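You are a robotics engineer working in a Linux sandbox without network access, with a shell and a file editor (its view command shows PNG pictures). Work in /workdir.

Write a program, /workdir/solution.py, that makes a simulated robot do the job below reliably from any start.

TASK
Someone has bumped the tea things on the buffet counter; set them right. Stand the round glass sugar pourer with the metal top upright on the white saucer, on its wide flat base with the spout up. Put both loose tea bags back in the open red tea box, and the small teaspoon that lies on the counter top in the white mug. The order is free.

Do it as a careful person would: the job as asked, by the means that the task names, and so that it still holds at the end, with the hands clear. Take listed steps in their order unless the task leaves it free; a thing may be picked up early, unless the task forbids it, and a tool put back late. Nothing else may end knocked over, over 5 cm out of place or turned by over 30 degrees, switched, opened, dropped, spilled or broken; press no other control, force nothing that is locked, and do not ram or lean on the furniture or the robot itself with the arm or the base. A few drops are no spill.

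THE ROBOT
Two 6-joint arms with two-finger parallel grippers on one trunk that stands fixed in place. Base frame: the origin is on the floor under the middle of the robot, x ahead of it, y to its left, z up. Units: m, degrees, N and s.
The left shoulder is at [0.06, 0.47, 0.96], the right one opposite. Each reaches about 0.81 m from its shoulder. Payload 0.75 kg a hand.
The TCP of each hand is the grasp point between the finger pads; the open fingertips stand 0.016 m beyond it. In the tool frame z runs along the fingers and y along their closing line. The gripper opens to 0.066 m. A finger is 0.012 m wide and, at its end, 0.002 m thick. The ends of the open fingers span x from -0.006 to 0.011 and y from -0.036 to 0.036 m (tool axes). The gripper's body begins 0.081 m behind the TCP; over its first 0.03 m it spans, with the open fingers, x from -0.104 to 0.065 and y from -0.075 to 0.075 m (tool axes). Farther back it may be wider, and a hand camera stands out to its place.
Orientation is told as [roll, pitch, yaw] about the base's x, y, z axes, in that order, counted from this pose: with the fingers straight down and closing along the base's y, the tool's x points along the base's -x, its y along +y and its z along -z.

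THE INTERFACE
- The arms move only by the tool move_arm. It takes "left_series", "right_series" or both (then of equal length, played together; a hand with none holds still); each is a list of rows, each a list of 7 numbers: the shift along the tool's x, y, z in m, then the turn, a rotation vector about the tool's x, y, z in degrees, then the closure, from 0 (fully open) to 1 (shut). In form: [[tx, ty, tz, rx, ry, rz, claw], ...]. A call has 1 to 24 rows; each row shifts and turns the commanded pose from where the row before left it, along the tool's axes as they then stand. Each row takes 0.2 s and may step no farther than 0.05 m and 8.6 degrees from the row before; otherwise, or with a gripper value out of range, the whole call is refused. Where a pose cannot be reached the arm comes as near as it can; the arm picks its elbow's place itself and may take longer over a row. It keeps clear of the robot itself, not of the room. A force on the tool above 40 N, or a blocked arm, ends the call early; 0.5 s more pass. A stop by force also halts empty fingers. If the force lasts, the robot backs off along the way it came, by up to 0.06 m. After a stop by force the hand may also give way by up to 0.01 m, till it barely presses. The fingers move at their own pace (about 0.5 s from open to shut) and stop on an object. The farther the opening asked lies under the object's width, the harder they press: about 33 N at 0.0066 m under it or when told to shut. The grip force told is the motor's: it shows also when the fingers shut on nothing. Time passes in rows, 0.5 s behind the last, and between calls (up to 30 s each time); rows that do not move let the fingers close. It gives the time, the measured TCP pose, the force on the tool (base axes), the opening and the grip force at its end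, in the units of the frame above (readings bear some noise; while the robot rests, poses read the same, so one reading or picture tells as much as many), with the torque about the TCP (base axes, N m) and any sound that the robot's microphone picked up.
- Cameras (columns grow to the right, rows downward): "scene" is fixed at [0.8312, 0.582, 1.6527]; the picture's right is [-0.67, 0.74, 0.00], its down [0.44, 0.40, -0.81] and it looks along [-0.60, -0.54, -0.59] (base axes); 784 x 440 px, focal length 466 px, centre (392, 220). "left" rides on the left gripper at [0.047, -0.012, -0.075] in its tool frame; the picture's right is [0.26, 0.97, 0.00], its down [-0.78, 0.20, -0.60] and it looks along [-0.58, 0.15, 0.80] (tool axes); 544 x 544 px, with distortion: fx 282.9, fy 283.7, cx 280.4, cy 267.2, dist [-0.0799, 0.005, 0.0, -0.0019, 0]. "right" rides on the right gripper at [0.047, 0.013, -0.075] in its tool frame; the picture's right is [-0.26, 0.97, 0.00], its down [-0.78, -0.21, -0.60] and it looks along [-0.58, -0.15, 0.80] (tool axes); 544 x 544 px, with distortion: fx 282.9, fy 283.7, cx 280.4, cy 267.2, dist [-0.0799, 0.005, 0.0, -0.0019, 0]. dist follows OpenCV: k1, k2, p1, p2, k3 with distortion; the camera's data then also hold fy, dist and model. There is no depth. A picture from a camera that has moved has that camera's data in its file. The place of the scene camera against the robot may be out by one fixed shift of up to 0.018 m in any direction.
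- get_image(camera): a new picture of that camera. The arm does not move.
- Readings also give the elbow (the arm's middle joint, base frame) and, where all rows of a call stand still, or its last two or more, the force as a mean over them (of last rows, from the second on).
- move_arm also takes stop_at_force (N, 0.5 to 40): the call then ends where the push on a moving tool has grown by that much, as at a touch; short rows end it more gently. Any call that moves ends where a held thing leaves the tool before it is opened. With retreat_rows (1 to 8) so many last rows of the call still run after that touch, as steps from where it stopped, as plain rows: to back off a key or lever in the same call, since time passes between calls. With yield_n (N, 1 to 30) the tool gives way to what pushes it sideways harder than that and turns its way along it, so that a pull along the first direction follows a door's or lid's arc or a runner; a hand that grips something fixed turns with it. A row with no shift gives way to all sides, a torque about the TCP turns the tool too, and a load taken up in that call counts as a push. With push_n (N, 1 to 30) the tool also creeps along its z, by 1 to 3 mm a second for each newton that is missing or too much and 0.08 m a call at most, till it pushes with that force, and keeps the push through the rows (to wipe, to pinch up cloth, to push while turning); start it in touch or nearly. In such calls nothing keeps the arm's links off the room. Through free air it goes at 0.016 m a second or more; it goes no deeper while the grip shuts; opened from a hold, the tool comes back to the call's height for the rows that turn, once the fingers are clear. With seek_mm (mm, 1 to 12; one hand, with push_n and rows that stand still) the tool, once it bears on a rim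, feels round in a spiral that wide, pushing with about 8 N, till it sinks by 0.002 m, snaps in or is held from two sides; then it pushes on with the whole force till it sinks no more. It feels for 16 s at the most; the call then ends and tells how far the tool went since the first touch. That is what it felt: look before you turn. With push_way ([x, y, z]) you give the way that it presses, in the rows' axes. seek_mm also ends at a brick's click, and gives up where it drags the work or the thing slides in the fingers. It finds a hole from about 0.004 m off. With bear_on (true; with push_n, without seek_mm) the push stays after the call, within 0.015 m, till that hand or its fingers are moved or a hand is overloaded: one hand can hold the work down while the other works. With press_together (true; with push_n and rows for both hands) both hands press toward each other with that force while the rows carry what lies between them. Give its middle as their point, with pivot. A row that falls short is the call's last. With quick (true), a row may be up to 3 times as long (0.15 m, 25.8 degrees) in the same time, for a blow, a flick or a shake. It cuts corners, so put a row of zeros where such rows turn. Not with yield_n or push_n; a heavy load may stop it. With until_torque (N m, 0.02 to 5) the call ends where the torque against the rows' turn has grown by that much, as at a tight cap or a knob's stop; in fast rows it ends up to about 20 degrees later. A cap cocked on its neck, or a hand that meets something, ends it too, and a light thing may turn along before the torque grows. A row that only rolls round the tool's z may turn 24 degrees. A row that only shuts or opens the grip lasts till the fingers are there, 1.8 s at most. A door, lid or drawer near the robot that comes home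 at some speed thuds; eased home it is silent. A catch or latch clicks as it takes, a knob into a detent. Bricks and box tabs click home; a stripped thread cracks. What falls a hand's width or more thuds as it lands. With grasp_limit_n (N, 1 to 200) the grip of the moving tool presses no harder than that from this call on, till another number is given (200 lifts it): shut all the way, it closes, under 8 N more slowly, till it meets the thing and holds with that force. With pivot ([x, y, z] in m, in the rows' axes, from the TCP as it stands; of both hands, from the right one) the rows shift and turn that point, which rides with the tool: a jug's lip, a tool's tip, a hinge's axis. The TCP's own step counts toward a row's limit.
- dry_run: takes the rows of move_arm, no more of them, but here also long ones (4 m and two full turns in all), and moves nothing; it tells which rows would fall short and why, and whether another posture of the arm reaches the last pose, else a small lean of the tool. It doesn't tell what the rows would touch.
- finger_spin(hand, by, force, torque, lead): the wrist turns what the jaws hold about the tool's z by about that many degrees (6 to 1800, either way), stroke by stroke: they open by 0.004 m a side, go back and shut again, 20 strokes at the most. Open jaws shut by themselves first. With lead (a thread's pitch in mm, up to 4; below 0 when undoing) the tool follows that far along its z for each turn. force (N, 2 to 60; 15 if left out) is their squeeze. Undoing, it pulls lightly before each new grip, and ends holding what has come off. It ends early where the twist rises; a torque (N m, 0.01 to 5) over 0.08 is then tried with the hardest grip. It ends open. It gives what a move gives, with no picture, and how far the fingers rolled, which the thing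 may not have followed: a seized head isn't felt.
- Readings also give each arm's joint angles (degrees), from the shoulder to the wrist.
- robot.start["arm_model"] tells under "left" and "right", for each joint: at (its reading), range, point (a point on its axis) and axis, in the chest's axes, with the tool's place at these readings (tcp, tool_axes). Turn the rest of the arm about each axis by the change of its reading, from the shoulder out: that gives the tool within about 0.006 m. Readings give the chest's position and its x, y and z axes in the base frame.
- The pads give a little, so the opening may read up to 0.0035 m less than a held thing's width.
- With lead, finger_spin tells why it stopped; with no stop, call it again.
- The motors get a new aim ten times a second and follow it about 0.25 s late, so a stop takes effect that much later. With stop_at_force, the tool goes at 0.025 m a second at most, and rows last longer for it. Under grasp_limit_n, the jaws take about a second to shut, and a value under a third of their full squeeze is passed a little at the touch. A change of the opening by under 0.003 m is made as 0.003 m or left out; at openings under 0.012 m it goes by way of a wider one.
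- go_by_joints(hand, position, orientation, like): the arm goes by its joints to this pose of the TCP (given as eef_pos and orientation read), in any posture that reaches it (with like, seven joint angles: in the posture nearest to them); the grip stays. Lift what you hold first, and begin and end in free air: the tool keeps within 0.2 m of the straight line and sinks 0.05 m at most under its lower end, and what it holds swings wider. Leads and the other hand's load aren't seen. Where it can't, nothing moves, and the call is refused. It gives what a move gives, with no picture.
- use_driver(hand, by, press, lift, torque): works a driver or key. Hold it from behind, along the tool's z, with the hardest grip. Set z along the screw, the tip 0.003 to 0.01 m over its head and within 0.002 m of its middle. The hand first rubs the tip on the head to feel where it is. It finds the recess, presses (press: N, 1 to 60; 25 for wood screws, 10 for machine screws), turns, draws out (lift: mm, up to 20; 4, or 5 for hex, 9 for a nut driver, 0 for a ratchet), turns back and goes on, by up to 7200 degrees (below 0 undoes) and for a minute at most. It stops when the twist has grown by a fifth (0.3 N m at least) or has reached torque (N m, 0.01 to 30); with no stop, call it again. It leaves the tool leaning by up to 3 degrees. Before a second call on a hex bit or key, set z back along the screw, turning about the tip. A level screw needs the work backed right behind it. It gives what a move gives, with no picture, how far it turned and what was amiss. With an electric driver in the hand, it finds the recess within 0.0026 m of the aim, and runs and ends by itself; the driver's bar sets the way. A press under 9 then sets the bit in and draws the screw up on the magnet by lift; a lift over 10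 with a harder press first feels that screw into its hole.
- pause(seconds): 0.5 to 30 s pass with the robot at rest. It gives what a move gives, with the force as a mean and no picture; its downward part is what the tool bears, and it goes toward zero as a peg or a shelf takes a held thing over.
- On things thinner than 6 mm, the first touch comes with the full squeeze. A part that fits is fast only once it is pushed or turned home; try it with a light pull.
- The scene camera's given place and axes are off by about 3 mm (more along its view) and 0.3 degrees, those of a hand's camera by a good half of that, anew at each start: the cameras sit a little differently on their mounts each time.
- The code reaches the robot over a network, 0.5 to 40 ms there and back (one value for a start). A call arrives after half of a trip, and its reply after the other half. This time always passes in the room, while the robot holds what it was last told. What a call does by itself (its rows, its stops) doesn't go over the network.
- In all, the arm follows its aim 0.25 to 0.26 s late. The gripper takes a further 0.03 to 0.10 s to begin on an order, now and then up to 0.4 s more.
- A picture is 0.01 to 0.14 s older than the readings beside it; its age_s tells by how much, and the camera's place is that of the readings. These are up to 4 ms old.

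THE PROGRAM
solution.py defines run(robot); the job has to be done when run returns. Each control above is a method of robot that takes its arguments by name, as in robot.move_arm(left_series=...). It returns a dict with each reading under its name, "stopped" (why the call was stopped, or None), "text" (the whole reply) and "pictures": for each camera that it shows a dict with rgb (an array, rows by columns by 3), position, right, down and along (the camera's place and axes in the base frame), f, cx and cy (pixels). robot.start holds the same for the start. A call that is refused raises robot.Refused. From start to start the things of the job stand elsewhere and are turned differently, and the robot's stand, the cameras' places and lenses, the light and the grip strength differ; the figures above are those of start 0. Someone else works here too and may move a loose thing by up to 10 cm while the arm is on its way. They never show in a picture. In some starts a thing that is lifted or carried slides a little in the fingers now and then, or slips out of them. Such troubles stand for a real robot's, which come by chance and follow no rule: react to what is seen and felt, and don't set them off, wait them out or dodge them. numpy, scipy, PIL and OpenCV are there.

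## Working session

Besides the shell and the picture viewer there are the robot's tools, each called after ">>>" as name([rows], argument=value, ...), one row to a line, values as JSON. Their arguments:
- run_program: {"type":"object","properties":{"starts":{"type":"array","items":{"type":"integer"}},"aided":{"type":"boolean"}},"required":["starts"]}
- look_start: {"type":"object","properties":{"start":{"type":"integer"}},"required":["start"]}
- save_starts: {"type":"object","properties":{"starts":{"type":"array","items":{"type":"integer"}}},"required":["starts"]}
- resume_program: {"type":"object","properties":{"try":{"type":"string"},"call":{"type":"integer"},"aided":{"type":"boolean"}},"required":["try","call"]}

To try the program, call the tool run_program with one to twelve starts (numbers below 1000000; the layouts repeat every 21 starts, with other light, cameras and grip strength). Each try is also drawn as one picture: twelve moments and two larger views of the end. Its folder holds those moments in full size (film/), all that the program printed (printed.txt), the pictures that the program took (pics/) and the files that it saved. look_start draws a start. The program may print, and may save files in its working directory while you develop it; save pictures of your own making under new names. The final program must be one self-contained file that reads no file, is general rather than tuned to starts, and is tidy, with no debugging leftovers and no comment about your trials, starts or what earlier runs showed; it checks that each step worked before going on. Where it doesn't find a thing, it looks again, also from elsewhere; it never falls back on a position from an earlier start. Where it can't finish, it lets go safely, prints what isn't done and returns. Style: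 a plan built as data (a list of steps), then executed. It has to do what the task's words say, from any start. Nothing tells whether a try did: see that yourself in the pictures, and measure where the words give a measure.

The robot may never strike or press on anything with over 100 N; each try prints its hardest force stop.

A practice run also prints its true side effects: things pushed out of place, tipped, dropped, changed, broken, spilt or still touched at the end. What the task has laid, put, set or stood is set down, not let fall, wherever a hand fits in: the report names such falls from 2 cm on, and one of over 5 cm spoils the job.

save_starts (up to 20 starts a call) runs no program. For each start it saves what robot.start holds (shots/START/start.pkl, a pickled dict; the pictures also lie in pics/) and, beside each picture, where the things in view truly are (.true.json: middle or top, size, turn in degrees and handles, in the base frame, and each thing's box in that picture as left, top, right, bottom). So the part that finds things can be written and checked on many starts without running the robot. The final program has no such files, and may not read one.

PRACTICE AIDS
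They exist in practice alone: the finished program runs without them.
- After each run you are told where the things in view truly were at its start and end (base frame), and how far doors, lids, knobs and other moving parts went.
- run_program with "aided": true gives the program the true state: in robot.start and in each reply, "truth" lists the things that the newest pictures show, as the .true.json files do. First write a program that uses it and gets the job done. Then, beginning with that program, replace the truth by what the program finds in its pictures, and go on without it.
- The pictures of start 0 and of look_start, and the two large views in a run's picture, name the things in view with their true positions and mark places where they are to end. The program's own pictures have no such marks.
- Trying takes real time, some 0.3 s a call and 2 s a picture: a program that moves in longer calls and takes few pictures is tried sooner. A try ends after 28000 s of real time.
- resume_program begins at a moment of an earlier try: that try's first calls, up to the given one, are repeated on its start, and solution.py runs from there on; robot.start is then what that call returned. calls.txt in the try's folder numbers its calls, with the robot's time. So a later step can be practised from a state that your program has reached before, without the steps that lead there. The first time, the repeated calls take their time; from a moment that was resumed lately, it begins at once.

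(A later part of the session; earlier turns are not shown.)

```bash
cd /workdir && cat src/58_world.py src/57_ways.py
```

```text
# ---------------------------------------------------------------- knowing where things are

THINGS = (("saucer", SAUCER), ("mug", MUG), ("tea box", BOX), ("sugar pourer", POURER, UPRIGHT_POURER),
          ("first tea bag", BAG), ("second tea bag", BAG), ("teaspoon", SPOON))
WORKSPACE = (0.2, -0.5), (0.78, 0.5)


class World:
    """The things of the job, the counter and what else stands on it."""

    def __init__(self):
        self.things = {name: Thing(name, *shapes) for name, *shapes in THINGS}
        self.corner = None
        self.clutter = np.zeros(GROUND.shape[:2])

    def placed(self, *without):
        return [thing for thing in self.things.values() if thing.pose is not None and thing not in without]

    def heights(self, *without):
        return np.max([self.clutter] + [thing.heights() for thing in self.placed(*without)], 0)

    def space(self, *without):
        return Space(self.heights(*without), self.corner)

    def fits(self, trial, heights, views):
        """Whether a thing can be where it seems to be: in sight, on the counter, and not where something else is."""
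        covered = heights[trial.heights() > 0] > COUNTER
        seen = np.any([view.sees(view.project(trial.outline())) for view in views], 0)
        on_counter = self.corner is None or self.corner.local(trial.pose.p)[:2].min() > 0
        return covered.mean() < 0.4 and seen.mean() > 0.75 and on_counter

    def sightings(self, thing, shape, views, low, high):
        """Good fits of a thing in a shape: on the counter within a rectangle, or on the saucer."""
        saucer = self.things["saucer"]
        places = [(low, high, 10 if shape is SPOON else 6, COUNTER)]
        if saucer.pose is not None and shape.edges not in (saucer_edges, mug_edges, box_edges):
            places.append((saucer.pose.p[:2] - 0.045, saucer.pose.p[:2] + 0.045, 2, COUNTER + SAUCER_WELL))
        for place, heights in zip(places, (self.heights(thing), self.heights(thing, saucer))):
            for find in search(shape, views, *place):
                if find.score > shape.enough and self.fits(Thing(thing.name, shape, pose=find.pose), heights, views):
                    yield find
        if thing.pose is not None and shape is thing.shape:
            again = nearby(shape, thing.pose, views)
            if again.score > shape.enough:
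                yield again._replace(score=1.3 * again.score)

    def find(self, thing, views, reach=None):
        """Look for a thing in some views, within reach of its last place or anywhere; tells whether it is there."""
        def merit(find):
            return find.score * 0.7 ** sum(np.linalg.norm(find.pose.p - place) < 0.015 for place in thing.doubts)

        low, high = WORKSPACE if reach is None else (thing.pose.p[:2] - reach, thing.pose.p[:2] + reach)
        for shape in thing.shapes if reach is None else [thing.shape]:
            finds = list(self.sightings(thing, shape, views, low, high))  #dbg
            best = max(finds, key=merit, default=None)  #dbg
            note('  find',thing.name,np.array(sorted([f.score for f in finds])[::-1][:3]).round(2),None if best is None else (best.pose.p.round(3),int(bearing(best.pose.R[:,2 if shape is POURER else 0]))),None if best is None or thing.pose is None else np.array(best.pose.gap(thing.pose)))  #dbg
            #FINAL best = max(self.sightings(thing, shape, views, low, high), key=merit, default=None)
            if best is not None:
                stayed = reach is not None and best.pose.gap(thing.pose)[1] < 1
                thing.shape, thing.pose = shape, with_ear(best.pose, views) if shape is MUG and not stayed else best.pose
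                return True
        return False

    def update(self, views, stowed):
        """Find the things and the free space anew. Things that are stowed needn't show."""
        if any(thing.pose is None and thing not in stowed for thing in self.things.values()):
            self.clutter = np.zeros(GROUND.shape[:2])
        spoon = self.things["teaspoon"]
        for thing in sorted(self.things.values(), key=lambda thing: thing in stowed):
            if thing is not spoon and not self.find(thing, views) and thing not in stowed:
                thing.pose = None
        if not self.placed():
            raise Trouble("none of the things is to be seen")
        self.corner = counter_corner(views, self.placed())
        self.clutter = clutter_heights(views, self.placed(), self.corner)
        if spoon not in stowed and not self.find(spoon, views):
            spoon.pose = None

    def bag_is_in(self, bag, box, views):
        """A bag sinks out of sight in the box: it counts as inside if the box stands and no bag has come to lie by it."""
        bag.pose = None
        if not self.find(box, views, 0.03):
            return False
        return not any(self.sightings(bag, BAG, views, box.pose.p[:2] - 0.13, box.pose.p[:2] + 0.13))

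    def spoon_is_in(self, spoon, mug, views):
        self.find(mug, views, 0.03)
        find = spoon_in(mug.pose, views)
        note('  spoon in mug',find.score)  #dbg
        spoon.pose = find.pose
        return find.score > RAISED_SPOON.enough

    def pourer_is_on(self, pourer, saucer, views):
        pourer.shape, pourer.pose = UPRIGHT_POURER, UPRIGHT_POURER.rest.moved(saucer.pose.p + UP * SAUCER_WELL)
        self.find(saucer, views, 0.03)
        return self.find(pourer, views, 0.05) and self.pourer_stands()

    def pourer_stands(self):
        """Whether the pourer was last seen upright in the middle of the saucer."""
        pourer, saucer = self.things["sugar pourer"], self.things["saucer"]
        return (pourer.shape is UPRIGHT_POURER and pourer.pose is not None and saucer.pose is not None
                and np.linalg.norm((pourer.pose.p - saucer.pose.p)[:2]) < 0.02)
# ---------------------------------------------------------------- ways to move the things

EASY = 8            # the cost below which no better plan is sought
REGRIP = 18         # the cost of laying a thing down on a free place and taking it anew
HOPELESS = 60       # the cost from which a plan is not tried


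class Transfer:
    """One arm taking a thing to a target. Subclasses turn a few numbers into the hand's poses to grip and to let go."""
    spin = 0                    # the turn from the thing's length to the tool's x
    hover = 0.035               # how far before the grip the hand stops for a last look
    clearance = 0.001           # how far over the counter the fingertips close
    sink = 0.0                  # how far beyond its place the thing is lowered
    stretch = 12                # the stretching of the elbow that counts as one unit of cost
    freedom = (35, 35, 25)      # how far the loaded hand may turn for a look

    def __init__(self, arm, thing, target, regrip):
        self.arm, self.thing, self.target, self.regrip = arm, thing, target, regrip
        self.cost = self.grip = self.release = None
        self.hold = None        # the thing's pose in the tool's axes, while it is held
        self.rest = None        # the pose in which it could be put down again

    def holding(self):
        return self.hold is not None and self.widths[0] < self.arm.opening < self.widths[1]

    def load(self):
        return self.hold.apply(self.outline)

    def over_target(self):
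        return self.hold is not None and np.linalg.norm(((self.arm.tool @ self.hold).p - self.target.pose.p)[:2]) < 0.06

    def grip_pose(self, height=0.0):
        tool = self.grips(*self.grip)[0]
        return tool.moved(height * way_in(tool))

    def release_pose(self, height=0.0):
        return self.releases(self.hold, *self.release)[0].moved(height * UP)

    def flat_grips(self, along, tilt, cant, opening, flip):
        """Hand poses with the fingertips on the counter, on both sides of a flat thing."""
        heading = self.thing.pose.R @ rot_z(self.spin)
        axes = heading @ rot_x(cant) @ rot_y(tilt) @ DOWNWARD @ rot_z(flip)
        tools = Pose(self.thing.pose.p + np.multiply.outer(along, heading[:, 0]) - axes @ PAD, axes)
        lowest = tools.apply(fingers(opening))[..., 2].min(-1)
        return tools.moved(np.multiply.outer(self.thing.pose.p[2] - lowest, UP))

    def lowered(self, x, y, axes, height):
        """Poses of the thing over places of the target, with its lowest point at given heights."""
        places = np.stack([x, y, 0 * x], -1)
        lowest = Pose(0 * places, axes).apply(self.outline)[..., 2].min(-1)
        return Pose(self.target.pose.apply(places) + np.multiply.outer(height - lowest, UP), axes)

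    def strain(self, *tools):
        return np.max([strain(self.arm, self.arm.chain.solve(poses), self.stretch) for poses in tools], 0)

    def travel(self, start, tools):
        return np.abs(self.arm.chain.solve(tools) - self.arm.chain.solve(start)).max(-1) / 150

    def grip_cost(self, space, flip, numbers):
        tools, opening, cost = self.grips(*numbers, flip)
        above = tools.moved(0.04 * way_in(tools))
        gaps = np.minimum(hand_gaps(space, tools, opening), hand_gaps(space, above, opening))
        return cost + crowding(gaps) + self.strain(tools, above)

    def release_cost(self, space, start, hold, numbers):
        tools, hold, cost = self.releases(hold, *numbers)
        gaps = hand_gaps(space, tools, self.let_go, hold.apply(self.outline) if self.inside else None)
        return cost + crowding(gaps) + self.strain(tools, tools.moved(self.entry * UP)) + self.travel(start, tools)

    def plan(self, space):
        """Find the cheapest grip, with the release that it allows."""
        count = len(self.grip_bounds)

        def total(flip, numbers):
            grips = self.grips(*numbers[:count], flip)[0]
            return (self.grip_cost(space, flip, numbers[:count])
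                    + self.release_cost(space, grips, grips.inverse() @ self.thing.pose, numbers[count:]))

        plans = []
        for flip in (0, 180):
            alone, grip = cheapest(functools.partial(self.grip_cost, space, flip), self.grip_bounds)
            plans.append((alone + self.regrip, (*grip, flip)))
            tool = self.grips(*grip, flip)[0]
            for bounds in self.release_bounds:
                cost = functools.partial(self.release_cost, space, tool, tool.inverse() @ self.thing.pose)
                release = cheapest(cost, bounds, rounds=15)[1]
                cost, both = cheapest(functools.partial(total, flip), self.grip_bounds + bounds, np.r_[grip, release])
                plans.append((cost, (*both[:count], flip)))
        self.cost, self.grip = min(plans)
        return self

    def plan_release(self, space):
        """Find the cheapest release of the thing as it is held; returns its cost."""
        cost = functools.partial(self.release_cost, space, self.arm.tool, self.hold)
        cost, self.release = min((cheapest(cost, bounds) for bounds in self.release_bounds), key=lambda plan: plan[0])
        return cost

    def free_place(self, space):
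        """The hand's pose to put the thing down on the counter, with room around it and pointing at the arm."""
        def poses(x, y, yaw):
            return Pose(self.rest.p + np.stack([x, y, 0 * x], -1), rot_z(yaw) @ self.rest.R) @ self.hold.inverse()

        def cost(numbers):
            tools = poses(*numbers)
            outline = tools.apply(self.load())
            inland = space.corner.local(outline)[..., :2].min(-1) + 0.015
            things = tools @ self.hold
            askew = np.sin(np.radians(bearing(things.R[..., 0]) - bearing(things.p - self.arm.chain.shoulder))) ** 2
            return (crowding((np.minimum(space.gaps(outline), inland) - 0.015) / 2)
                    + crowding(hand_gaps(space, tools, self.let_go)) + self.strain(tools, tools.moved(0.03 * UP))
                    + 8 * askew * bool(self.thing.shape.symmetry) + ((numbers.T / [0.07, 0.07, 70]) ** 2).sum(1))

        return poses(*cheapest(cost, [(-0.15, 0.15), (-0.15, 0.15), (-90, 90)])[1])

    def close(self, height):
        """Shut the fingers on the thing; where they catch on something, a little higher."""
        for lift in (0.0015, 0.003, 0.0045, None):
            self.arm.shut(self.force)
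            if self.arm.opening < self.widths[1] or lift is None:
                break
            note('  stalled',self.arm.opening)  #dbg
            self.arm.go_through(self.grip_pose(height + lift), speed=0.1)
        self.hold = self.arm.tool.inverse() @ self.thing.pose

    def lift(self, space):
        """Draw the thing out from under whatever overhangs it, and raise it."""
        start, way = self.arm.tool, way_in(self.arm.tool)
        shifts = np.concatenate([ring(length, 0, 12) for length in (0, 0.01, 0.02, 0.035, 0.05)])
        ends, halfway = (Pose(start.p + share * shifts, np.tile(start.R, (len(shifts), 1, 1))) for share in (1, 0.5))
        cost = (crowding(hand_gaps(space, ends, self.arm.opening, self.load()) + 0.003)
                + crowding(hand_gaps(space, halfway, self.arm.opening))
                + self.strain(ends.moved(0.04 * way)) + np.linalg.norm(shifts, axis=1) / 0.008)
        clear = ends.pick(cost.argmin()).moved(0.002 * way)
        if cost.argmin()>12: note('  escape',clear.p-start.p,cost.min(),cost[0])  #dbg
        self.rest = Pose(self.thing.pose.p * [1, 1, 0] + UP * (COUNTER + 0.003), self.thing.pose.R)
        self.arm.go_through(clear, clear.moved(0.04 * way), speed=0.3)

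    def prepare(self):
        """Get ready for the last way down."""


class BagToBox(Transfer):
    """The soft bag is pinched across its width and lowered into the box."""
    widths, force, let_go, entry, inside = (0.001, 0.012), 15, 0.05, 0.065, True
    outline = np.concatenate([elements(rectangle(0.028, 0.012, z), 0.008)[0] for z in (0.001, 0.013)])
    grip_bounds = [(-0.016, 0.016), (-45, 45), (-4, 4), (0.05, FULL_OPENING)]
    release_bounds = [[(-0.03, 0.03), (-0.012, 0.012), (0.0, 0.042), yaw, tilt, (-45, 45)]
                      for yaw in ((-140, -40), (40, 140)) for tilt in ((-85, -40), (40, 85))]

    def grips(self, along, tilt, cant, opening, flip):
        cost = (along / 0.025) ** 2 + (tilt / 50) ** 2 + (cant / 4) ** 2 + (FULL_OPENING - opening) / 0.01
        return self.flat_grips(along, tilt, cant, opening, flip), opening, cost

    def releases(self, hold, x, y, drop, yaw, tilt, cant):
        axes = self.target.pose.R @ rot_z(yaw) @ rot_x(cant) @ rot_y(tilt) @ rot_z(-self.spin)
        bags = self.lowered(x, y, axes, BOX_FLOOR + drop)
        return bags @ hold.inverse(), hold, (bags.p[..., 2] - COUNTER - 0.055) / 0.005


class BagToBoxByItsEnds(BagToBox):
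    let_go, spin = 0.062, 90
    outline = np.concatenate([elements(rectangle(0.018, 0.022, z), 0.008)[0] for z in (0.001, 0.016)])
    grip_bounds = [(-0.002, 0.002), (-45, 45), (-4, 4), (FULL_OPENING, FULL_OPENING)]

    def grips(self, *numbers):
        tools, opening, cost = super().grips(*numbers)
        return tools, opening, cost + 8


class SpoonToMug(Transfer):
    """The spoon is taken by its handle and stood in the mug, bowl first."""
    widths, force, let_go, entry, inside = (0.002, 0.014), 30, 0.02, 0.1, True
    clearance = 0.0005
    outline = np.r_[spoon_bowl(1, 0.008, 10), elements(SPOON_BACK, 0.008)[0]]
    grip_bounds = [(-0.045, 0.015), (-50, 50), (-14, 14), (0.016, 0.03)]
    release_bounds = [[(-0.025, 0.025), (-0.025, 0.025), (0.004, 0.016), (yaw - 80, yaw + 80), (-25, 25), (-25, 25)]
                      for yaw in (-120, 0, 120)]

    def grips(self, along, tilt, cant, opening, flip):
        cost = ((along + 0.025) / 0.02) ** 2 + (tilt / 50) ** 2 + (cant / 8) ** 2 + (0.03 - opening) / 0.01
        return self.flat_grips(along, tilt, cant, opening, flip), opening, cost

    def releases(self, hold, x, y, drop, yaw, tilt, cant):
        spoons = self.lowered(x, y, rot_z(yaw) @ rot_x(cant) @ rot_y(90 + tilt), MUG_FLOOR + drop)
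        return spoons @ hold.inverse(), hold, drop / 0.005

    def close(self, height):
        """Canted fingers leave the counter as they close, so the hand follows them down before the last bit."""
        wide = self.grip
        self.grip = (*wide[:3], 0.01, wide[4])
        self.arm.set_opening(0.013, still=2)
        self.arm.go_through(self.grip_pose(height), speed=0.1)
        super().close(height)
        self.grip = wide


class PourerToSaucer(Transfer):
    """The pourer is held lightly by its neck, so that it swings upright under its own weight, and carried firmly."""
    widths, force, let_go, entry, inside = (0.047, 0.061), 6, FULL_OPENING, 0.035, False
    hover, clearance, sink, stretch, freedom = 0.045, 0.0, 0.001, 7, (25, 3, 3)
    outline = np.concatenate([ring(radius, z, 12) for radius, z in ((0.034, -POURER_END), (0.032, -0.035), (0.03, 0))])
    grip_bounds = [(0.043, 0.056), (-60, 60), (-48, 48), (0.003, 0.013), (-90, 90)]
    swing_bounds = [(0.008, 0.05), (-0.1, 0.1), (-0.1, 0.1), (-60, 60), (-80, 80)]
    tilts = np.arange(-60, 61, 5)

    def grips(self, along, tilt, cant, depth, yaw, flip):
        pourer = self.thing.pose
        heading = rot_z(yaw) if pourer.R[2, 2] > 0.7 else rot_z(bearing(pourer.R[:, 2])) @ rot_x(cant)
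        neck = Pose(pourer.apply(np.multiply.outer(along, UP)), heading @ rot_y(tilt) @ DOWNWARD @ rot_z(flip))
        tools = neck @ LEVEL.moved(np.multiply.outer(depth, UP) - PAD)
        palm = pourer.local(tools.apply(PALM))
        beside = np.hypot(palm[..., 0], palm[..., 1]) - np.interp(palm[..., 2], (-POURER_END, 0.05), (0.034, 0.026))
        gaps = np.concatenate([np.maximum(beside, np.abs(palm[..., 2]) - POURER_END) - 0.002,
                               tools.apply(fingers(FULL_OPENING))[..., 2] - COUNTER + 0.008], -1)
        return tools, FULL_OPENING, (crowding(gaps) + (tilt / 50) ** 2 + (cant / 20) ** 2
                                     + ((along - 0.047) / 0.008) ** 2 + ((0.013 - depth) / 0.006) ** 2)

    @staticmethod
    def pivot(hold):
        """Where the fingers cross the pourer's axis: how far along it, and the point in the tool's axes."""
        along = ((PAD - hold.p) * hold.R[..., 2]).sum(-1)
        return along, hold.p + hold.R[..., 2] * along[..., None]

    def hanging(self, hold, base, yaw, tilt):
        """Poses of the hand, and of the pourer in it, when that hangs with its base at a place."""
        pourer = UPRIGHT_POURER.rest.moved(base)
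        along, pivot = self.pivot(hold)
        neck = Pose(pourer.p + np.multiply.outer(along, UP), rot_z(yaw) @ rot_y(tilt) @ DOWNWARD)
        tools = neck @ LEVEL.moved(-pivot)
        return tools, tools.inverse() @ pourer

    def releases(self, hold, yaw, tilt):
        return *self.hanging(hold, self.target.pose.p + UP * SAUCER_WELL, yaw, tilt), (tilt / 60) ** 2

    def swing(self, start, out, x, y, tilt, turned):
        """The hand's poses as it backs out along the fingers, then levels, turns and rises; and the hold after that."""
        yaw, cant = bearing(start.R[..., 1]) - 90, np.degrees(np.arcsin(start.R[..., 2, 1]))
        leaning = rot_x(-cant) @ rot_z(-yaw) @ start.R @ DOWNWARD
        lean = np.degrees(np.arctan2(leaning[..., 0, 2], leaning[..., 0, 0]))
        base = np.stack([self.thing.pose.p[0] + x, self.thing.pose.p[1] + y, COUNTER + 0.038 + 0 * x], -1)
        end, hold = self.hanging(start.inverse() @ self.thing.pose, base, yaw + turned, tilt)
        first = start.p + out[..., None] * way_in(start)
        return [Pose(first + (end.p - first) * share,
                     rot_z(yaw + turned * share) @ rot_x(cant * max(0, 1 - 1.5 * share))
                     @ rot_y(lean + (tilt - lean) * share) @ DOWNWARD) for share in np.linspace(0, 1, 5)], hold

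    def trailing(self, start, tools):
        """Points on the pourer's axis while its base slides over the counter toward the place under its neck."""
        along, pivot = self.pivot(start.inverse() @ self.thing.pose)
        neck, length = (tools @ LEVEL.moved(pivot)).p, along + POURER_END
        rise = np.clip((neck[..., 2] - COUNTER) / np.hypot(length, 0.034), 0, 1)
        slope = np.where(rise < 1, np.arcsin(rise) - np.arctan2(0.034, length), np.pi / 2)[..., None]
        side = np.sign(np.cross(start.R[..., 1], UP) @ self.thing.pose.R[:, 2])[..., None]
        axis = side * unit(np.cross(tools.R[..., 1], UP)) * np.cos(slope) + way_in(tools) * np.sin(slope)
        return neck[:, None] - axis[:, None] * np.array([[0.03], [0.06], [0.09]])

    def ending(self, space, start):
        """For each tilt of the hand, the cost of setting the pourer on the saucer with it."""
        yaws, tilts = np.meshgrid(np.arange(-180, 180, 10), self.tilts)
        costs = self.release_cost(space, start, start.inverse() @ self.thing.pose, (yaws.ravel(), tilts.ravel()))
        return np.minimum(costs.reshape(yaws.shape).min(1), self.regrip)

    def swing_cost(self, space, start, ending, numbers):
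        way, hold = self.swing(start, *numbers)
        rubbing = [np.maximum(0.035 - space.gaps(self.trailing(start, tools)).min(-1), 0) / 0.004 for tools in way[1:]]
        return (sum(crowding(hand_gaps(space, tools, FULL_OPENING - 0.01)) for tools in way) / 2
                + np.square(rubbing).sum(0) + crowding(space.gaps((way[-1] @ hold).apply(self.outline)))
                + self.strain(*way) + np.interp(numbers[3], self.tilts, ending)
                + ((numbers.T / [0.05, 0.05, 0.05, 200, 60]) ** 2).sum(1))

    def plan(self, space):
        """Find the cheapest grip, with the swing that it allows."""
        count = len(self.grip_bounds)

        def total(flip, ending, numbers):
            return (self.grip_cost(space, flip, numbers[:count])
                    + self.swing_cost(space, self.grips(*numbers[:count], flip)[0], ending, numbers[count:]))

        plans = []
        for flip in (0, 180):
            grip = cheapest(functools.partial(self.grip_cost, space, flip), self.grip_bounds)[1]
            tool = self.grips(*grip, flip)[0]
            ending = self.ending(space, tool)
            swing = cheapest(functools.partial(self.swing_cost, space, tool, ending), self.swing_bounds, rounds=20)[1]
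            cost, both = cheapest(functools.partial(total, flip, ending), self.grip_bounds + self.swing_bounds,
                                  np.r_[grip, swing], rounds=60)
            plans.append((cost, (*both[:count], flip)))
        self.cost, self.grip = min(plans)
        return self

    def lift(self, space):
        start = self.arm.tool
        cost = functools.partial(self.swing_cost, space, start, self.ending(space, start))
        value, numbers = cheapest(cost, self.swing_bounds)
        way, self.hold = self.swing(start, *numbers)
        note('  swing',value,numbers,'elbow',[int(self.arm.chain.solve(t)[2]) for t in [start]+way])  #dbg
        self.thing.shape = UPRIGHT_POURER
        self.rest = UPRIGHT_POURER.rest.moved((way[-1] @ self.hold).p * [1, 1, 0] + UP * COUNTER)
        self.release_bounds = [[(yaw - 80, yaw + 80), (numbers[3] - 3, numbers[3] + 3)] for yaw in (-120, 0, 120)]
        self.arm.go_through(*way, speed=0.25)
        self.arm.send([], still=5)
        self.arm.shut(20)

    def prepare(self):
        self.arm.shut(self.force)
```

```bash
cd /workdir && cat src/30_arm.py src/50_room.py src/55_plan.py rec.py
```

```text
# ---------------------------------------------------------------- arms

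FULL_OPENING = 0.066
FINGERTIP = 0.016
STRETCHED = 56      # the elbow's angle below which the joints' friction reads as a large force
# One finger as two convex parts, in tool axes, with y counted outward from its tip's inner face.
FINGER_PARTS = (
    np.array([[x, y, z] for z, xs, ys in ((FINGERTIP, (-0.0045, 0.01), (0.0, 0.003)),
                                          (-0.055, (-0.027, 0.023), (0.007, 0.031))) for x in xs for y in ys]),
    np.array([[0.018 + 0.011 * math.cos(a), y, -0.052 + 0.011 * math.sin(a)]
              for a in np.radians(np.arange(0, 360, 45)) for y in (0.004, 0.025)]
             + [[x, y, -0.08] for x in (-0.027, 0.022) for y in (0.004, 0.025)]),
)


def finger_points(opening, count):
    """Point sets that fill the convex parts of both fingers."""
    for part, sign in itertools.product(FINGER_PARTS, (-1, 1)):
        corners = (part + [0, opening / 2, 0]) * [1, sign, 1]
        first, second = np.triu_indices(len(corners), 1)
        shares = np.linspace(0, 1, count)[:, None, None]
        yield (corners[first] * (1 - shares) + corners[second] * shares).reshape(-1, 3)


class Trouble(Exception):
    """Something did not go as planned."""


class Arm:
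    """One arm. Poses and joints given to it are true ones: it allows for the joints' offsets, sag and friction."""

    def __init__(self, robot, side):
        self.robot, self.side = robot, side
        start = robot.start
        model = start["arm_model"][side]
        self.chain = Chain(np.add(start["chest position"], model["point"][1]))
        self.signs = np.array([1, 1, 1, 1, 1, 1] if model["axis"][0][2] > 0 else [-1, 1, 1, -1, 1, -1])
        self.offsets = np.zeros(6)
        self.trim = np.zeros(6)
        self.claw = 0.0
        self.read(start)
        self.aim = self.reading.copy()
        self.home = self.reading.copy()
        self.lens = View(start["pictures"][side])
        self.mount = self.chain.pose(self.reading).inverse() @ self.lens.pose

    def read(self, reply):
        side = self.side
        self.reply = reply
        axes = Rotation.from_euler("xyz", reply[side + "_orientation"], degrees=True).as_matrix() @ DOWNWARD
        coarse = np.delete(reply[side + "_joint angles"], 2) * self.signs
        fine = self.chain.solve(Pose(np.array(reply[side + "_eef_pos"]), axes))
        self.reading = fine if np.abs(fine - coarse).max() < 0.6 else coarse
        self.opening = reply[side + "_gripper_width"]
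        self.force = np.array(reply[side + "_contact_force"])  #dbg

    @property
    def joints(self):
        return self.reading + self.offsets

    @property
    def tool(self):
        return self.chain.pose(self.joints)

    def beyond_limits(self, q):
        return np.maximum(JOINT_LOW - q + self.offsets, q - self.offsets - JOINT_HIGH).max(-1)

    def leaning(self, place, lean, roll):
        """Pose at a place with the fingers leaning away from the shoulder and rolled about their length."""
        place = np.asarray(place, float)
        return Pose(place, rot_z(bearing(place - self.chain.shoulder)) @ rot_y(-lean) @ DOWNWARD @ rot_z(roll))

    def line(self, goal, start=None):
        """Joints along the straight way to a pose."""
        start = start or self.tool
        distance, angle = start.gap(goal)
        parts = max(1, math.ceil(distance / 0.012), math.ceil(angle / 4))
        path = np.array([self.chain.solve(start.toward(goal, k / parts)) for k in range(parts + 1)])
        if self.beyond_limits(path[1:]).max() > 4 or np.abs(np.diff(path, axis=0)).max() > 30:
            raise Trouble(f"the {self.side} arm cannot go straight there")
        return path[1:]

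    def dead_band(self, q):
        """Middle and half width of the range in which each joint comes to rest about its command."""
        tool, _, points = self.chain.links(q)
        reach = (np.array([points[2], points[3], tool.p]) - self.chain.shoulder) @ rot_z(q[0])[:, 0]
        load = reach @ [7.52, 9.94, 3.14]
        return (np.array([0, 0.14 + 0.15 * load, 0.5, 0, 0, 0]),
                np.array([0.14, 0.45 + 0.09 * load, 0.42, 0.11, 0.2, 0.18]))

    def commands(self, path):
        """Motor commands that make the soft joints follow a path of true joints."""
        held, command = self.joints, self.aim
        for q in path:
            middle, width = self.dead_band(q)
            moving = np.abs(q - held) > 0.07
            command = np.where(moving, q - self.offsets - middle + width * np.sign(q - held) + self.trim, command)
            command[2] = max(command[2], JOINT_LOW[2] - 3)
            held = np.where(moving, q, held)
            yield command

    def timed(self, start, path, speed):
        """The path resampled to one point a row, starting and ending gently; speed is the share of the limit."""
        path = np.array([start, *path])
        poses = [self.chain.pose(q) for q in path]
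        gaps = np.array([a.gap(b) for a, b in zip(poses, poses[1:])])
        length = np.r_[0, np.cumsum(np.max(np.c_[gaps / [0.036, 7.0], np.abs(np.diff(path, axis=0)) / 10], 1) + 1e-6)]
        rows = math.ceil(length[-1] / speed * 1.2)
        time = np.arange(1, rows + 1) / rows
        done = length[-1] * (time - 0.6 * np.sin(2 * np.pi * time) / (2 * np.pi) * min(1, 4 / rows))
        return np.array([np.interp(done, length, joint) for joint in path.T]).T

    def send(self, commands, still=0, **options):
        """Play commands; raises Trouble if the robot stops early."""
        rows, aims, last = [], [], self.aim
        for command in commands:
            distance, angle = self.chain.pose(last).gap(self.chain.pose(command))
            parts = max(1, math.ceil(distance / 0.044), math.ceil(angle / 7.8))
            aims += [last + (command - last) * k / parts for k in range(1, parts + 1)]
            last = command
        aims += [last] * still
        for before, after in zip([self.aim] + aims, aims):
            step = self.chain.pose(before).inverse() @ self.chain.pose(after)
            rows.append([*step.p.tolist(), *np.degrees(turn_of(step.R)).tolist(), self.claw])
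        for first in range(0, len(rows), 24):
            try:
                reply = self.robot.move_arm(**{self.side + "_series": rows[first:first + 24]}, **options)
            except self.robot.Refused as refusal:
                raise Trouble(f"the {self.side} arm refused a move: {refusal}") from refusal
            self.read(reply)
            if reply["stopped"]:
                self.aim = self.reading.copy()
                raise Trouble(f"the {self.side} arm stopped: {reply['stopped']}")
            self.aim = aims[min(first + 24, len(aims)) - 1]

    def follow(self, *paths, speed=1.0, still=0):
        """Go along paths of joints. With a stretched elbow mere friction can stop the arm; it then goes on."""
        starts = [self.joints] + [path[-1] for path in paths]
        rows = np.concatenate([self.timed(start, path, speed) for start, path in zip(starts, paths)])
        for may_go_on in (True, True, False):
            try:
                return self.send(list(self.commands(rows)), still)
            except Trouble:
                if not (may_go_on and self.reading[2] < STRETCHED and "force" in self.reply["stopped"]):
                    raise
                rows = rows[np.abs(rows - self.joints).max(1).argmin():]

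    def go_through(self, *poses, speed):
        """Go along straight lines from pose to pose, and come to rest."""
        path = np.concatenate([self.line(goal, start) for start, goal in zip((self.tool,) + poses, poses)])
        self.follow(path, speed=speed, still=2)

    def rise(self, height, way=UP):
        """Raise the hand: along a straight line, or by the shoulder where it cannot go straight."""
        try:
            path = self.line(self.tool.moved(height * way))
        except Trouble:
            reach = np.linalg.norm(self.tool.p - self.chain.shoulder)
            path = np.linspace(self.joints, self.joints - [0, math.degrees(height / reach), 0, 0, 0, 0], 9)[1:]
        self.follow(path, speed=0.3)

    def synchronise(self):
        """Give the motors a command that is known exactly, at the present place."""
        aim = self.reading - self.dead_band(self.reading)[0]
        pose = self.chain.pose(aim)
        angles = Rotation.from_matrix(pose.R @ DOWNWARD).as_euler("xyz", degrees=True)
        with contextlib.suppress(self.robot.Refused):
            self.read(self.robot.go_by_joints(hand=self.side, position=pose.p.tolist(), orientation=angles.tolist(),
                                              like=self.reply[self.side + "_joint angles"]))
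        self.aim = aim

    def settle(self, goal, tolerance=0.0015, tries=4):
        """Correct small errors in free air; returns the distance that is left."""
        q = self.chain.solve(goal)
        for _ in range(tries):
            distance, angle = self.tool.gap(goal)
            if distance < tolerance and angle < 1.0:
                break
            self.follow([q], speed=0.15, still=1)
            self.trim = np.clip(self.trim + 0.6 * (q - self.joints), -1.2, 1.2)
        return self.tool.gap(goal)[0]

    def set_opening(self, opening, still=0, **options):
        """Order the fingers to an opening; without rows of their own they go there during the next move."""
        self.claw = float(np.clip(1 - opening / FULL_OPENING, 0, 1))
        self.opening = opening
        self.send([], still, **options)

    def shut(self, force):
        """Close the fingers till they come to rest."""
        for _ in range(4):
            before = self.opening
            with contextlib.suppress(Trouble):
                self.set_opening(0, still=2, grasp_limit_n=force)
            if before - self.opening < 0.001:
                break

    def eye(self, load=None):
        """The hand camera in the tool's axes, with the fingers and a load masked."""
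        eye = copy.copy(self.lens)
        eye.pose = self.mount
        eye.free = ~eye.covered([*finger_points(self.opening, 6), *([] if load is None else [load])], 12)
        return eye

    def look(self, load=None):
        view = View(self.robot.get_image(camera=self.side)["pictures"][self.side])
        joints = self.chain.solve(view.pose @ self.mount.inverse())
        view.joints = joints if np.abs(joints - self.reading).max() < 2 else self.reading
        view.side, view.mount, view.free = self.side, self.mount, self.eye(load).free
        return view
# ---------------------------------------------------------------- free space

CELL = 0.003
AREA_LOW, AREA_HIGH = np.array([0.12, -0.57]), np.array([0.81, 0.57])
CLUTTER_TOP = 1.03
SHELF_FRONT, SHELF_BOTTOM = 0.42, 1.18      # behind the counter's edge; above the floor
GROUND = np.stack(np.meshgrid(*map(np.arange, AREA_LOW, AREA_HIGH, [CELL] * 2), [COUNTER], indexing="ij"), -1)[:, :, 0]


class Thing:
    def __init__(self, name, *shapes, pose=None):
        self.name, self.shapes, self.shape, self.pose = name, shapes, shapes[0], pose
        self.doubts = []        # places at which the fingers found nothing

    def parts(self):
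        return [self.pose.apply(part) for part in self.shape.parts]

    def outline(self, count=24):
        """Points on its edges as they are seen from above."""
        edges = self.shape.edges(self.pose.local(self.pose.p + UP))
        points = np.concatenate([elements(edge.line, 0.004)[0] for edge in edges])
        return self.pose.apply(points[::max(1, len(points) // count)])

    def heights(self):
        """The thing's top over each cell of the ground; zero beside it."""
        points = np.concatenate(self.parts())
        cells = np.clip(np.round((points[:, :2] - AREA_LOW) / CELL).astype(int), 0, np.array(GROUND.shape[:2]) - 1)
        heights = np.zeros(GROUND.shape[:2])
        np.maximum.at(heights, tuple(cells.T), points[:, 2])
        return heights


def counter_corner(views, things):
    """Frame at the counter's near right corner, x into it and y along its front, from the edges in the views."""
    field = 0
    for view in views:
        pixels = view.project(GROUND)
        field = field + steps(sample(view.tone(BRIGHT), pixels), view.sees(pixels), 1.2)[..., ::-1]

    def strongest(direction, cells):
        """Strength and offset of the clearest line across a direction that has the things on its bright side."""
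        offsets = GROUND @ direction
        cells = cells & (offsets < min(thing.pose.p @ direction for thing in things) + 0.01)
        sums = np.bincount(np.round((offsets[cells] + 2) / CELL).astype(int), field[cells] @ direction[:2], 1)
        sums = ndimage.gaussian_filter1d(sums, 1)
        return sums.max(), sums.argmax() * CELL - 2

    (_, front), yaw = max((strongest(rot_z(yaw)[:, 0], GROUND[..., 0] > 0.2), yaw) for yaw in np.arange(-30, 30, 0.5))
    axes = rot_z(yaw)
    _, end = strongest(axes[:, 1], GROUND @ axes[:, 0] > front)
    return Pose(axes @ [front, end, COUNTER], axes)


def counter_masks(views, between):
    """For each view, where it shows the colour of the bare counter, as learnt at some points on it."""
    colours, samples = {}, {}
    for view in views:
        tones = [view.tone(weights) for weights in ((1, 0, -1), (-0.5, 1, -0.5), BRIGHT)]
        colours[view] = cv2.GaussianBlur(np.dstack(tones), (0, 0), 1.2)
        pixels = view.project(between)
        samples[view] = sample(colours[view], pixels)[view.sees(pixels)]
    for view in views:
        usual = np.concatenate([samples[other][::30] for other in views if other.side == view.side])
        usual = np.median(np.r_[samples[view], usual], 0)
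        warmth, green, light = np.moveaxis(colours[view] - usual, -1, 0)
        scale = max(usual[0], 0.25)
        yield (abs(warmth / scale - 0.3) < 0.65) & (abs(green / scale + 0.08) < 0.2) & (abs(light + 0.25) < 0.85)


def clutter_heights(views, things, corner):
    """The top of all other things over each cell: the space through which hardly a view shows the counter."""
    inside = corner.local(GROUND)[..., :2].min(-1) > 0.004
    feet = np.any([thing.heights() > 0 for thing in things], 0)
    apart = ndimage.distance_transform_edt(~feet) * CELL
    top = corner.apply(np.mgrid[0.004:1:0.02, 0.004:1.6:0.02, :1].reshape(3, -1).T)
    labels = []
    for view, bare in zip(views, counter_masks(views, GROUND[inside & (apart > 0.01) & (apart < 0.05)])):
        flat, tall = (view.covered([part for thing in things if (thing.shape.level > 0.03) == high
                                    for part in thing.parts()], 3) for high in (False, True))
        known = view.free & ~tall & view.covered([top], 0)
        labels.append(np.dstack([known, known & (bare | flat)]).astype(np.float32))
    levels = np.arange(0.002, CLUTTER_TOP - COUNTER, 0.006)
    votes = np.array([sum(sample(label, view.project(GROUND + UP * z)) for view, label in zip(views, labels))
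                      for z in levels])
    solid = (votes[..., 1] < 0.25 * votes[..., 0]) & inside & (apart > 0.008)
    standing = ndimage.binary_opening(solid[0], iterations=3)
    solid &= ndimage.distance_transform_edt(~standing) * CELL < 0.1
    lumps = ndimage.label(solid)[0]
    solid &= np.isin(lumps, lumps[0][standing])
    heights = COUNTER + (solid * (levels[:, None, None] + 0.003)).max(0)
    overhang = solid.any(0) & (ndimage.distance_transform_edt(~standing) * CELL > 0.025)
    return np.where(overhang, CLUTTER_TOP, heights)


class Space:
    """Distances to what stands on the counter, taken as solid from its top down, and to the shelf above."""

    def __init__(self, heights, corner):
        self.corner = corner
        over = np.float32(COUNTER + CELL * np.arange(64))[:, None, None] - np.float32(heights * (heights > COUNTER))
        flat = np.array([cv2.distanceTransform(np.uint8(level > 0), cv2.DIST_L2, cv2.DIST_MASK_PRECISE)
                         for level in over]).clip(0, 100) ** 2
        squares = flat.copy()
        for k in range(1, 24):
            squares[k:] = np.minimum(squares[k:], flat[:-k] + k * k)
        self.distances = np.moveaxis(np.minimum(np.sqrt(squares) * CELL, np.maximum(over, -0.004)), 0, -1).copy()

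    def gaps(self, points):
        cells = (points - np.r_[AREA_LOW, COUNTER]) / CELL
        gaps = ndimage.map_coordinates(self.distances, np.moveaxis(cells, -1, 0), order=1, mode="nearest")
        depth = (points - self.corner.p) @ self.corner.R[:, 0]
        return np.minimum(gaps, np.maximum(SHELF_FRONT - depth, SHELF_BOTTOM - points[..., 2]))
# ---------------------------------------------------------------- planning

def block(low, high, spacing=0.018):
    """Points on the faces of a box."""
    axes = [np.linspace(a, b, 1 + math.ceil((b - a) / spacing)) for a, b in zip(low, high)]
    points = np.stack(np.meshgrid(*axes), -1).reshape(-1, 3)
    return points[((points == low) | (points == high)).any(1)]


PALM = np.concatenate([block((-0.026, -0.076, -0.105), (0.026, 0.076, -0.074)),        # rail
                       block((0.04, -0.027, -0.099), (0.067, 0.027, -0.07)),           # camera
                       block((-0.127, -0.026, -0.155), (-0.055, 0.026, -0.098), 0.025),  # bracket
                       *(ring(0.04, z, 8) for z in (-0.125, -0.155, -0.185, -0.215, -0.24))])
FINGER_EDGES = np.concatenate([FINGER_PARTS[0][:4] + (FINGER_PARTS[0][4:] - FINGER_PARTS[0][:4]) * share
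                               for share in np.linspace(0, 1, 9)])
PAD = np.array([0.002, 0.0, FINGERTIP])


def fingers(opening):
    """Points on both fingers, for one opening or an array of them."""
    finger = FINGER_EDGES + np.multiply.outer(opening, [0, 0.5, 0])[..., None, :]
    return np.concatenate([finger, finger * [1, -1, 1]], -2)


def hand_gaps(space, tools, opening, load=None):
    """How far the points of the hand, and of a load given in its axes, are from touching anything."""
    palm = tools.apply(PALM)
    gaps = [np.minimum(space.gaps(palm), palm[..., 2] - COUNTER) - 0.004, space.gaps(tools.apply(fingers(opening)))]
    return np.concatenate(gaps + ([] if load is None else [space.gaps(tools.apply(load))]), -1)


def crowding(gaps):
    """A cost that is about 15 at a touch and fades within 15 mm."""
    nearness = np.exp(-np.maximum(gaps, -0.005) / 0.005)
    return 12 * nearness.max(-1) + 0.8 * np.maximum(nearness - 0.5, 0).sum(-1)


def strain(arm, q, stretch=7):
    """A cost for joints near their limits and for a stretched elbow; 40 or more beyond the limits."""
    beyond = arm.beyond_limits(q)
    return (np.where(beyond > 0, 40 + 3 * beyond, (np.maximum(beyond + 10, 0) / 5) ** 2)
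            + (np.clip(STRETCHED - q[..., 2], 0, 32) / stretch) ** 2 + (np.clip(30 - q[..., 4], 0, 20) / 20) ** 2)


def cheapest(cost, bounds, start=None, rounds=45):
    """The least value of a cost function of arrays within bounds, and where it is."""
    result = optimize.differential_evolution(cost, bounds, x0=start, maxiter=rounds, popsize=12, tol=0.003, seed=0,
                                             recombination=0.85, polish=False, vectorized=True, updating="deferred")
    return result.fun, result.x


def way_in(tools):
    """The upward direction that lies square to the fingers' closing line."""
    across = tools.R[..., 1]
    return unit(UP - across * across[..., 2:])


def route(arm, space, goal, load=None):
    """Paths of joints to a goal: the shoulder lifts the hand as far as it takes to pass over everything."""
    best = None
    for first, last in itertools.product((0, 3, 7, 13, 22, 34), repeat=2):
        stops = [arm.joints, arm.joints - [0, first, 0, 0, 0, 0], goal - [0, last, 0, 0, 0, 0], goal]
        gaps = hand_gaps(space, arm.chain.pose(np.linspace(stops[1], stops[2], 25)), arm.opening, load)
        cost = crowding(gaps - 0.014).max() + (first + last) / 15
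        if best is None or cost < best[0]:
            best = cost, gaps.min(), stops
    _, gap, stops = best
    if gap<.012: note('  route gap',gap,'lift',(stops[0]-stops[1])[1],(stops[3]-stops[2])[1])  #dbg
    if gap < 0:
        raise Trouble(f"the {arm.side} arm has no clear way")
    return [np.linspace(a, b, 13)[1:] for a, b in zip(stops, stops[1:]) if a is not b and np.any(a != b)]


def viewpoint(arm, space, points, near, load=None, freedom=(35, 35, 25), slope=90):
    """Joints for a clear look at some points, down a slope, with the hand near a pose and turning within freedom."""
    eye = arm.eye(load)

    def poses(x, y, z, yaw, tilt, cant):
        return Pose(near.p + np.stack([x, y, z], -1), rot_z(yaw) @ near.R @ rot_y(tilt) @ rot_x(cant))

    def cost(numbers):
        tools = poses(*numbers)
        rays = (tools @ arm.mount).p[:, None] - points
        hidden = np.any([space.gaps(points + unit(rays) * reach) < 0 for reach in (0.02, 0.04, 0.07, 0.1)], 0)
        seen = eye.sees(eye.project(tools.local(points))) & ~hidden
        ray = rays.mean(1)
        return (12 * (1 - seen.mean(1)) + (np.linalg.norm(ray, axis=1) / 0.16) ** 2
                + 6 * (1 - np.cos(np.arcsin(unit(ray)[:, 2]) - np.radians(slope)))
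                + ((numbers.T / [0.1, 0.1, 0.2, 40, 40, 40]) ** 2).sum(1) + strain(arm, arm.chain.solve(tools))
                + crowding(hand_gaps(space, tools, arm.opening, load) - 0.012))

    bounds = [(-0.13, 0.13), (-0.13, 0.13), (0, 0.16)] + [(-angle, angle) for angle in freedom]
    value, numbers = cheapest(cost, bounds, rounds=30)
    if value>7: note('  viewpoint',value,numbers)  #dbg
    if value > 40:
        raise Trouble(f"the {arm.side} arm has no place to look from")
    return arm.chain.solve(poses(*numbers))


# ---- development recorder
import pickle as _pickle, time as _time
NOTE=[]
def note(*a):
    NOTE.append(' '.join(str(np.round(x,4)) if isinstance(x,(np.ndarray,float)) else str(x) for x in a)); open('notes.txt','a').write(NOTE[-1]+'\n')
class Rec:
    def __init__(s,robot): s._r=robot; s.start=robot.start; s.Refused=robot.Refused; s.log=[('start',{},robot.start)]
    def __getattr__(s,n):
        def f(**k):
            r=getattr(s._r,n)(**k); s.log.append((n,k,slim(r,len(s.log))))
            if r.get('stopped'): note('  STOPPED call',len(s.log)-1,r['stopped'])
            extra=[l for l in r['text'].split('\n') if l and not l.startswith(('time','left_','right_','chest','taken','left joints','right joints'))]
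            if extra: note('  TEXT',len(s.log)-1,extra)
            watch(r,len(s.log)-1)
            return r
        return f
def slim(r,call):
    if not r.get('pictures'): return r
    P={}
    for c,p in r['pictures'].items():
        name=f'im_{call}_{c}.bin'; P[c]=dict(p,rgb=name)
        if not NOSAVE: open(name,'wb').write(cv2.imencode('.png',np.ascontiguousarray(p['rgb']))[1].tobytes())
    return dict(r,pictures=P)
NOSAVE=False
WHERE={}
def watch(r,call):
    for t in r.get('truth') or []:
        if t['name']=='tea bag' or 'centre' not in t: continue
        c=np.array(t['centre']); o=WHERE.get((t['name'])); 
        if sum(u['name']==t['name'] for u in r['truth'])>1: continue
        if o is not None and np.linalg.norm(c-o)>.012 and t['name'] in ('saucer','mug','tea box','sugar pourer','teaspoon') and abs(c[2]-o[2])<.003 and c[2]<.96: note('  MOVED',t['name'],((c-o)*1000).round(),'call',call)
        WHERE[t['name']]=c
def spy(tag,tr,view=None):
    T=[t for t in (REC.log[-1][2].get('truth') or []) if t['name'] in tr.thing.name]
    if not T: return note('  ',tag,'not in view',tr.arm.opening)
    t=min(T,key=lambda t:np.linalg.norm(np.array(t['centre'])-(tr.arm.tool.p if tr.hold is not None else tr.target.pose.p)))
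    c=np.array(t['centre'])
    if tr.hold is None: note('  ',tag,'off target',((c-tr.target.pose.p)*1000).round(),'tilt',t.get('tilt'),'call',len(REC.log)-1)
    else: note('  ',tag,'true-expected',((c-(tr.arm.tool@tr.hold).p)*1000).round(),'tilt',t.get('tilt'),'op',tr.arm.opening)
LAG=[]
_send=Arm.send
def _s(self,commands,still=0,**k):
    before=self.reading.copy(); a0=self.aim.copy(); commands=list(commands); _send(self,commands,still,**k)
    if commands: LAG.append((self.side,before,a0,np.array(commands),self.reading.copy(),still,self.opening,self.trim.copy(),len(REC.log)-1))
Arm.send=_s
_run=run
def run(robot):
    global REC
    np.set_printoptions(precision=4,suppress=True,linewidth=200)
    REC=R=Rec(robot)
    try: _run(R)
    finally:
        _pickle.dump(R.log,open('log.pkl','wb')); _pickle.dump(LAG,open('lag.pkl','wb')); import resource; note('rss',resource.getrusage(0).ru_maxrss//1000,'cpu',int(_time.process_time())); open('notes.txt','w').write('\n'.join(NOTE)+'\n')
```

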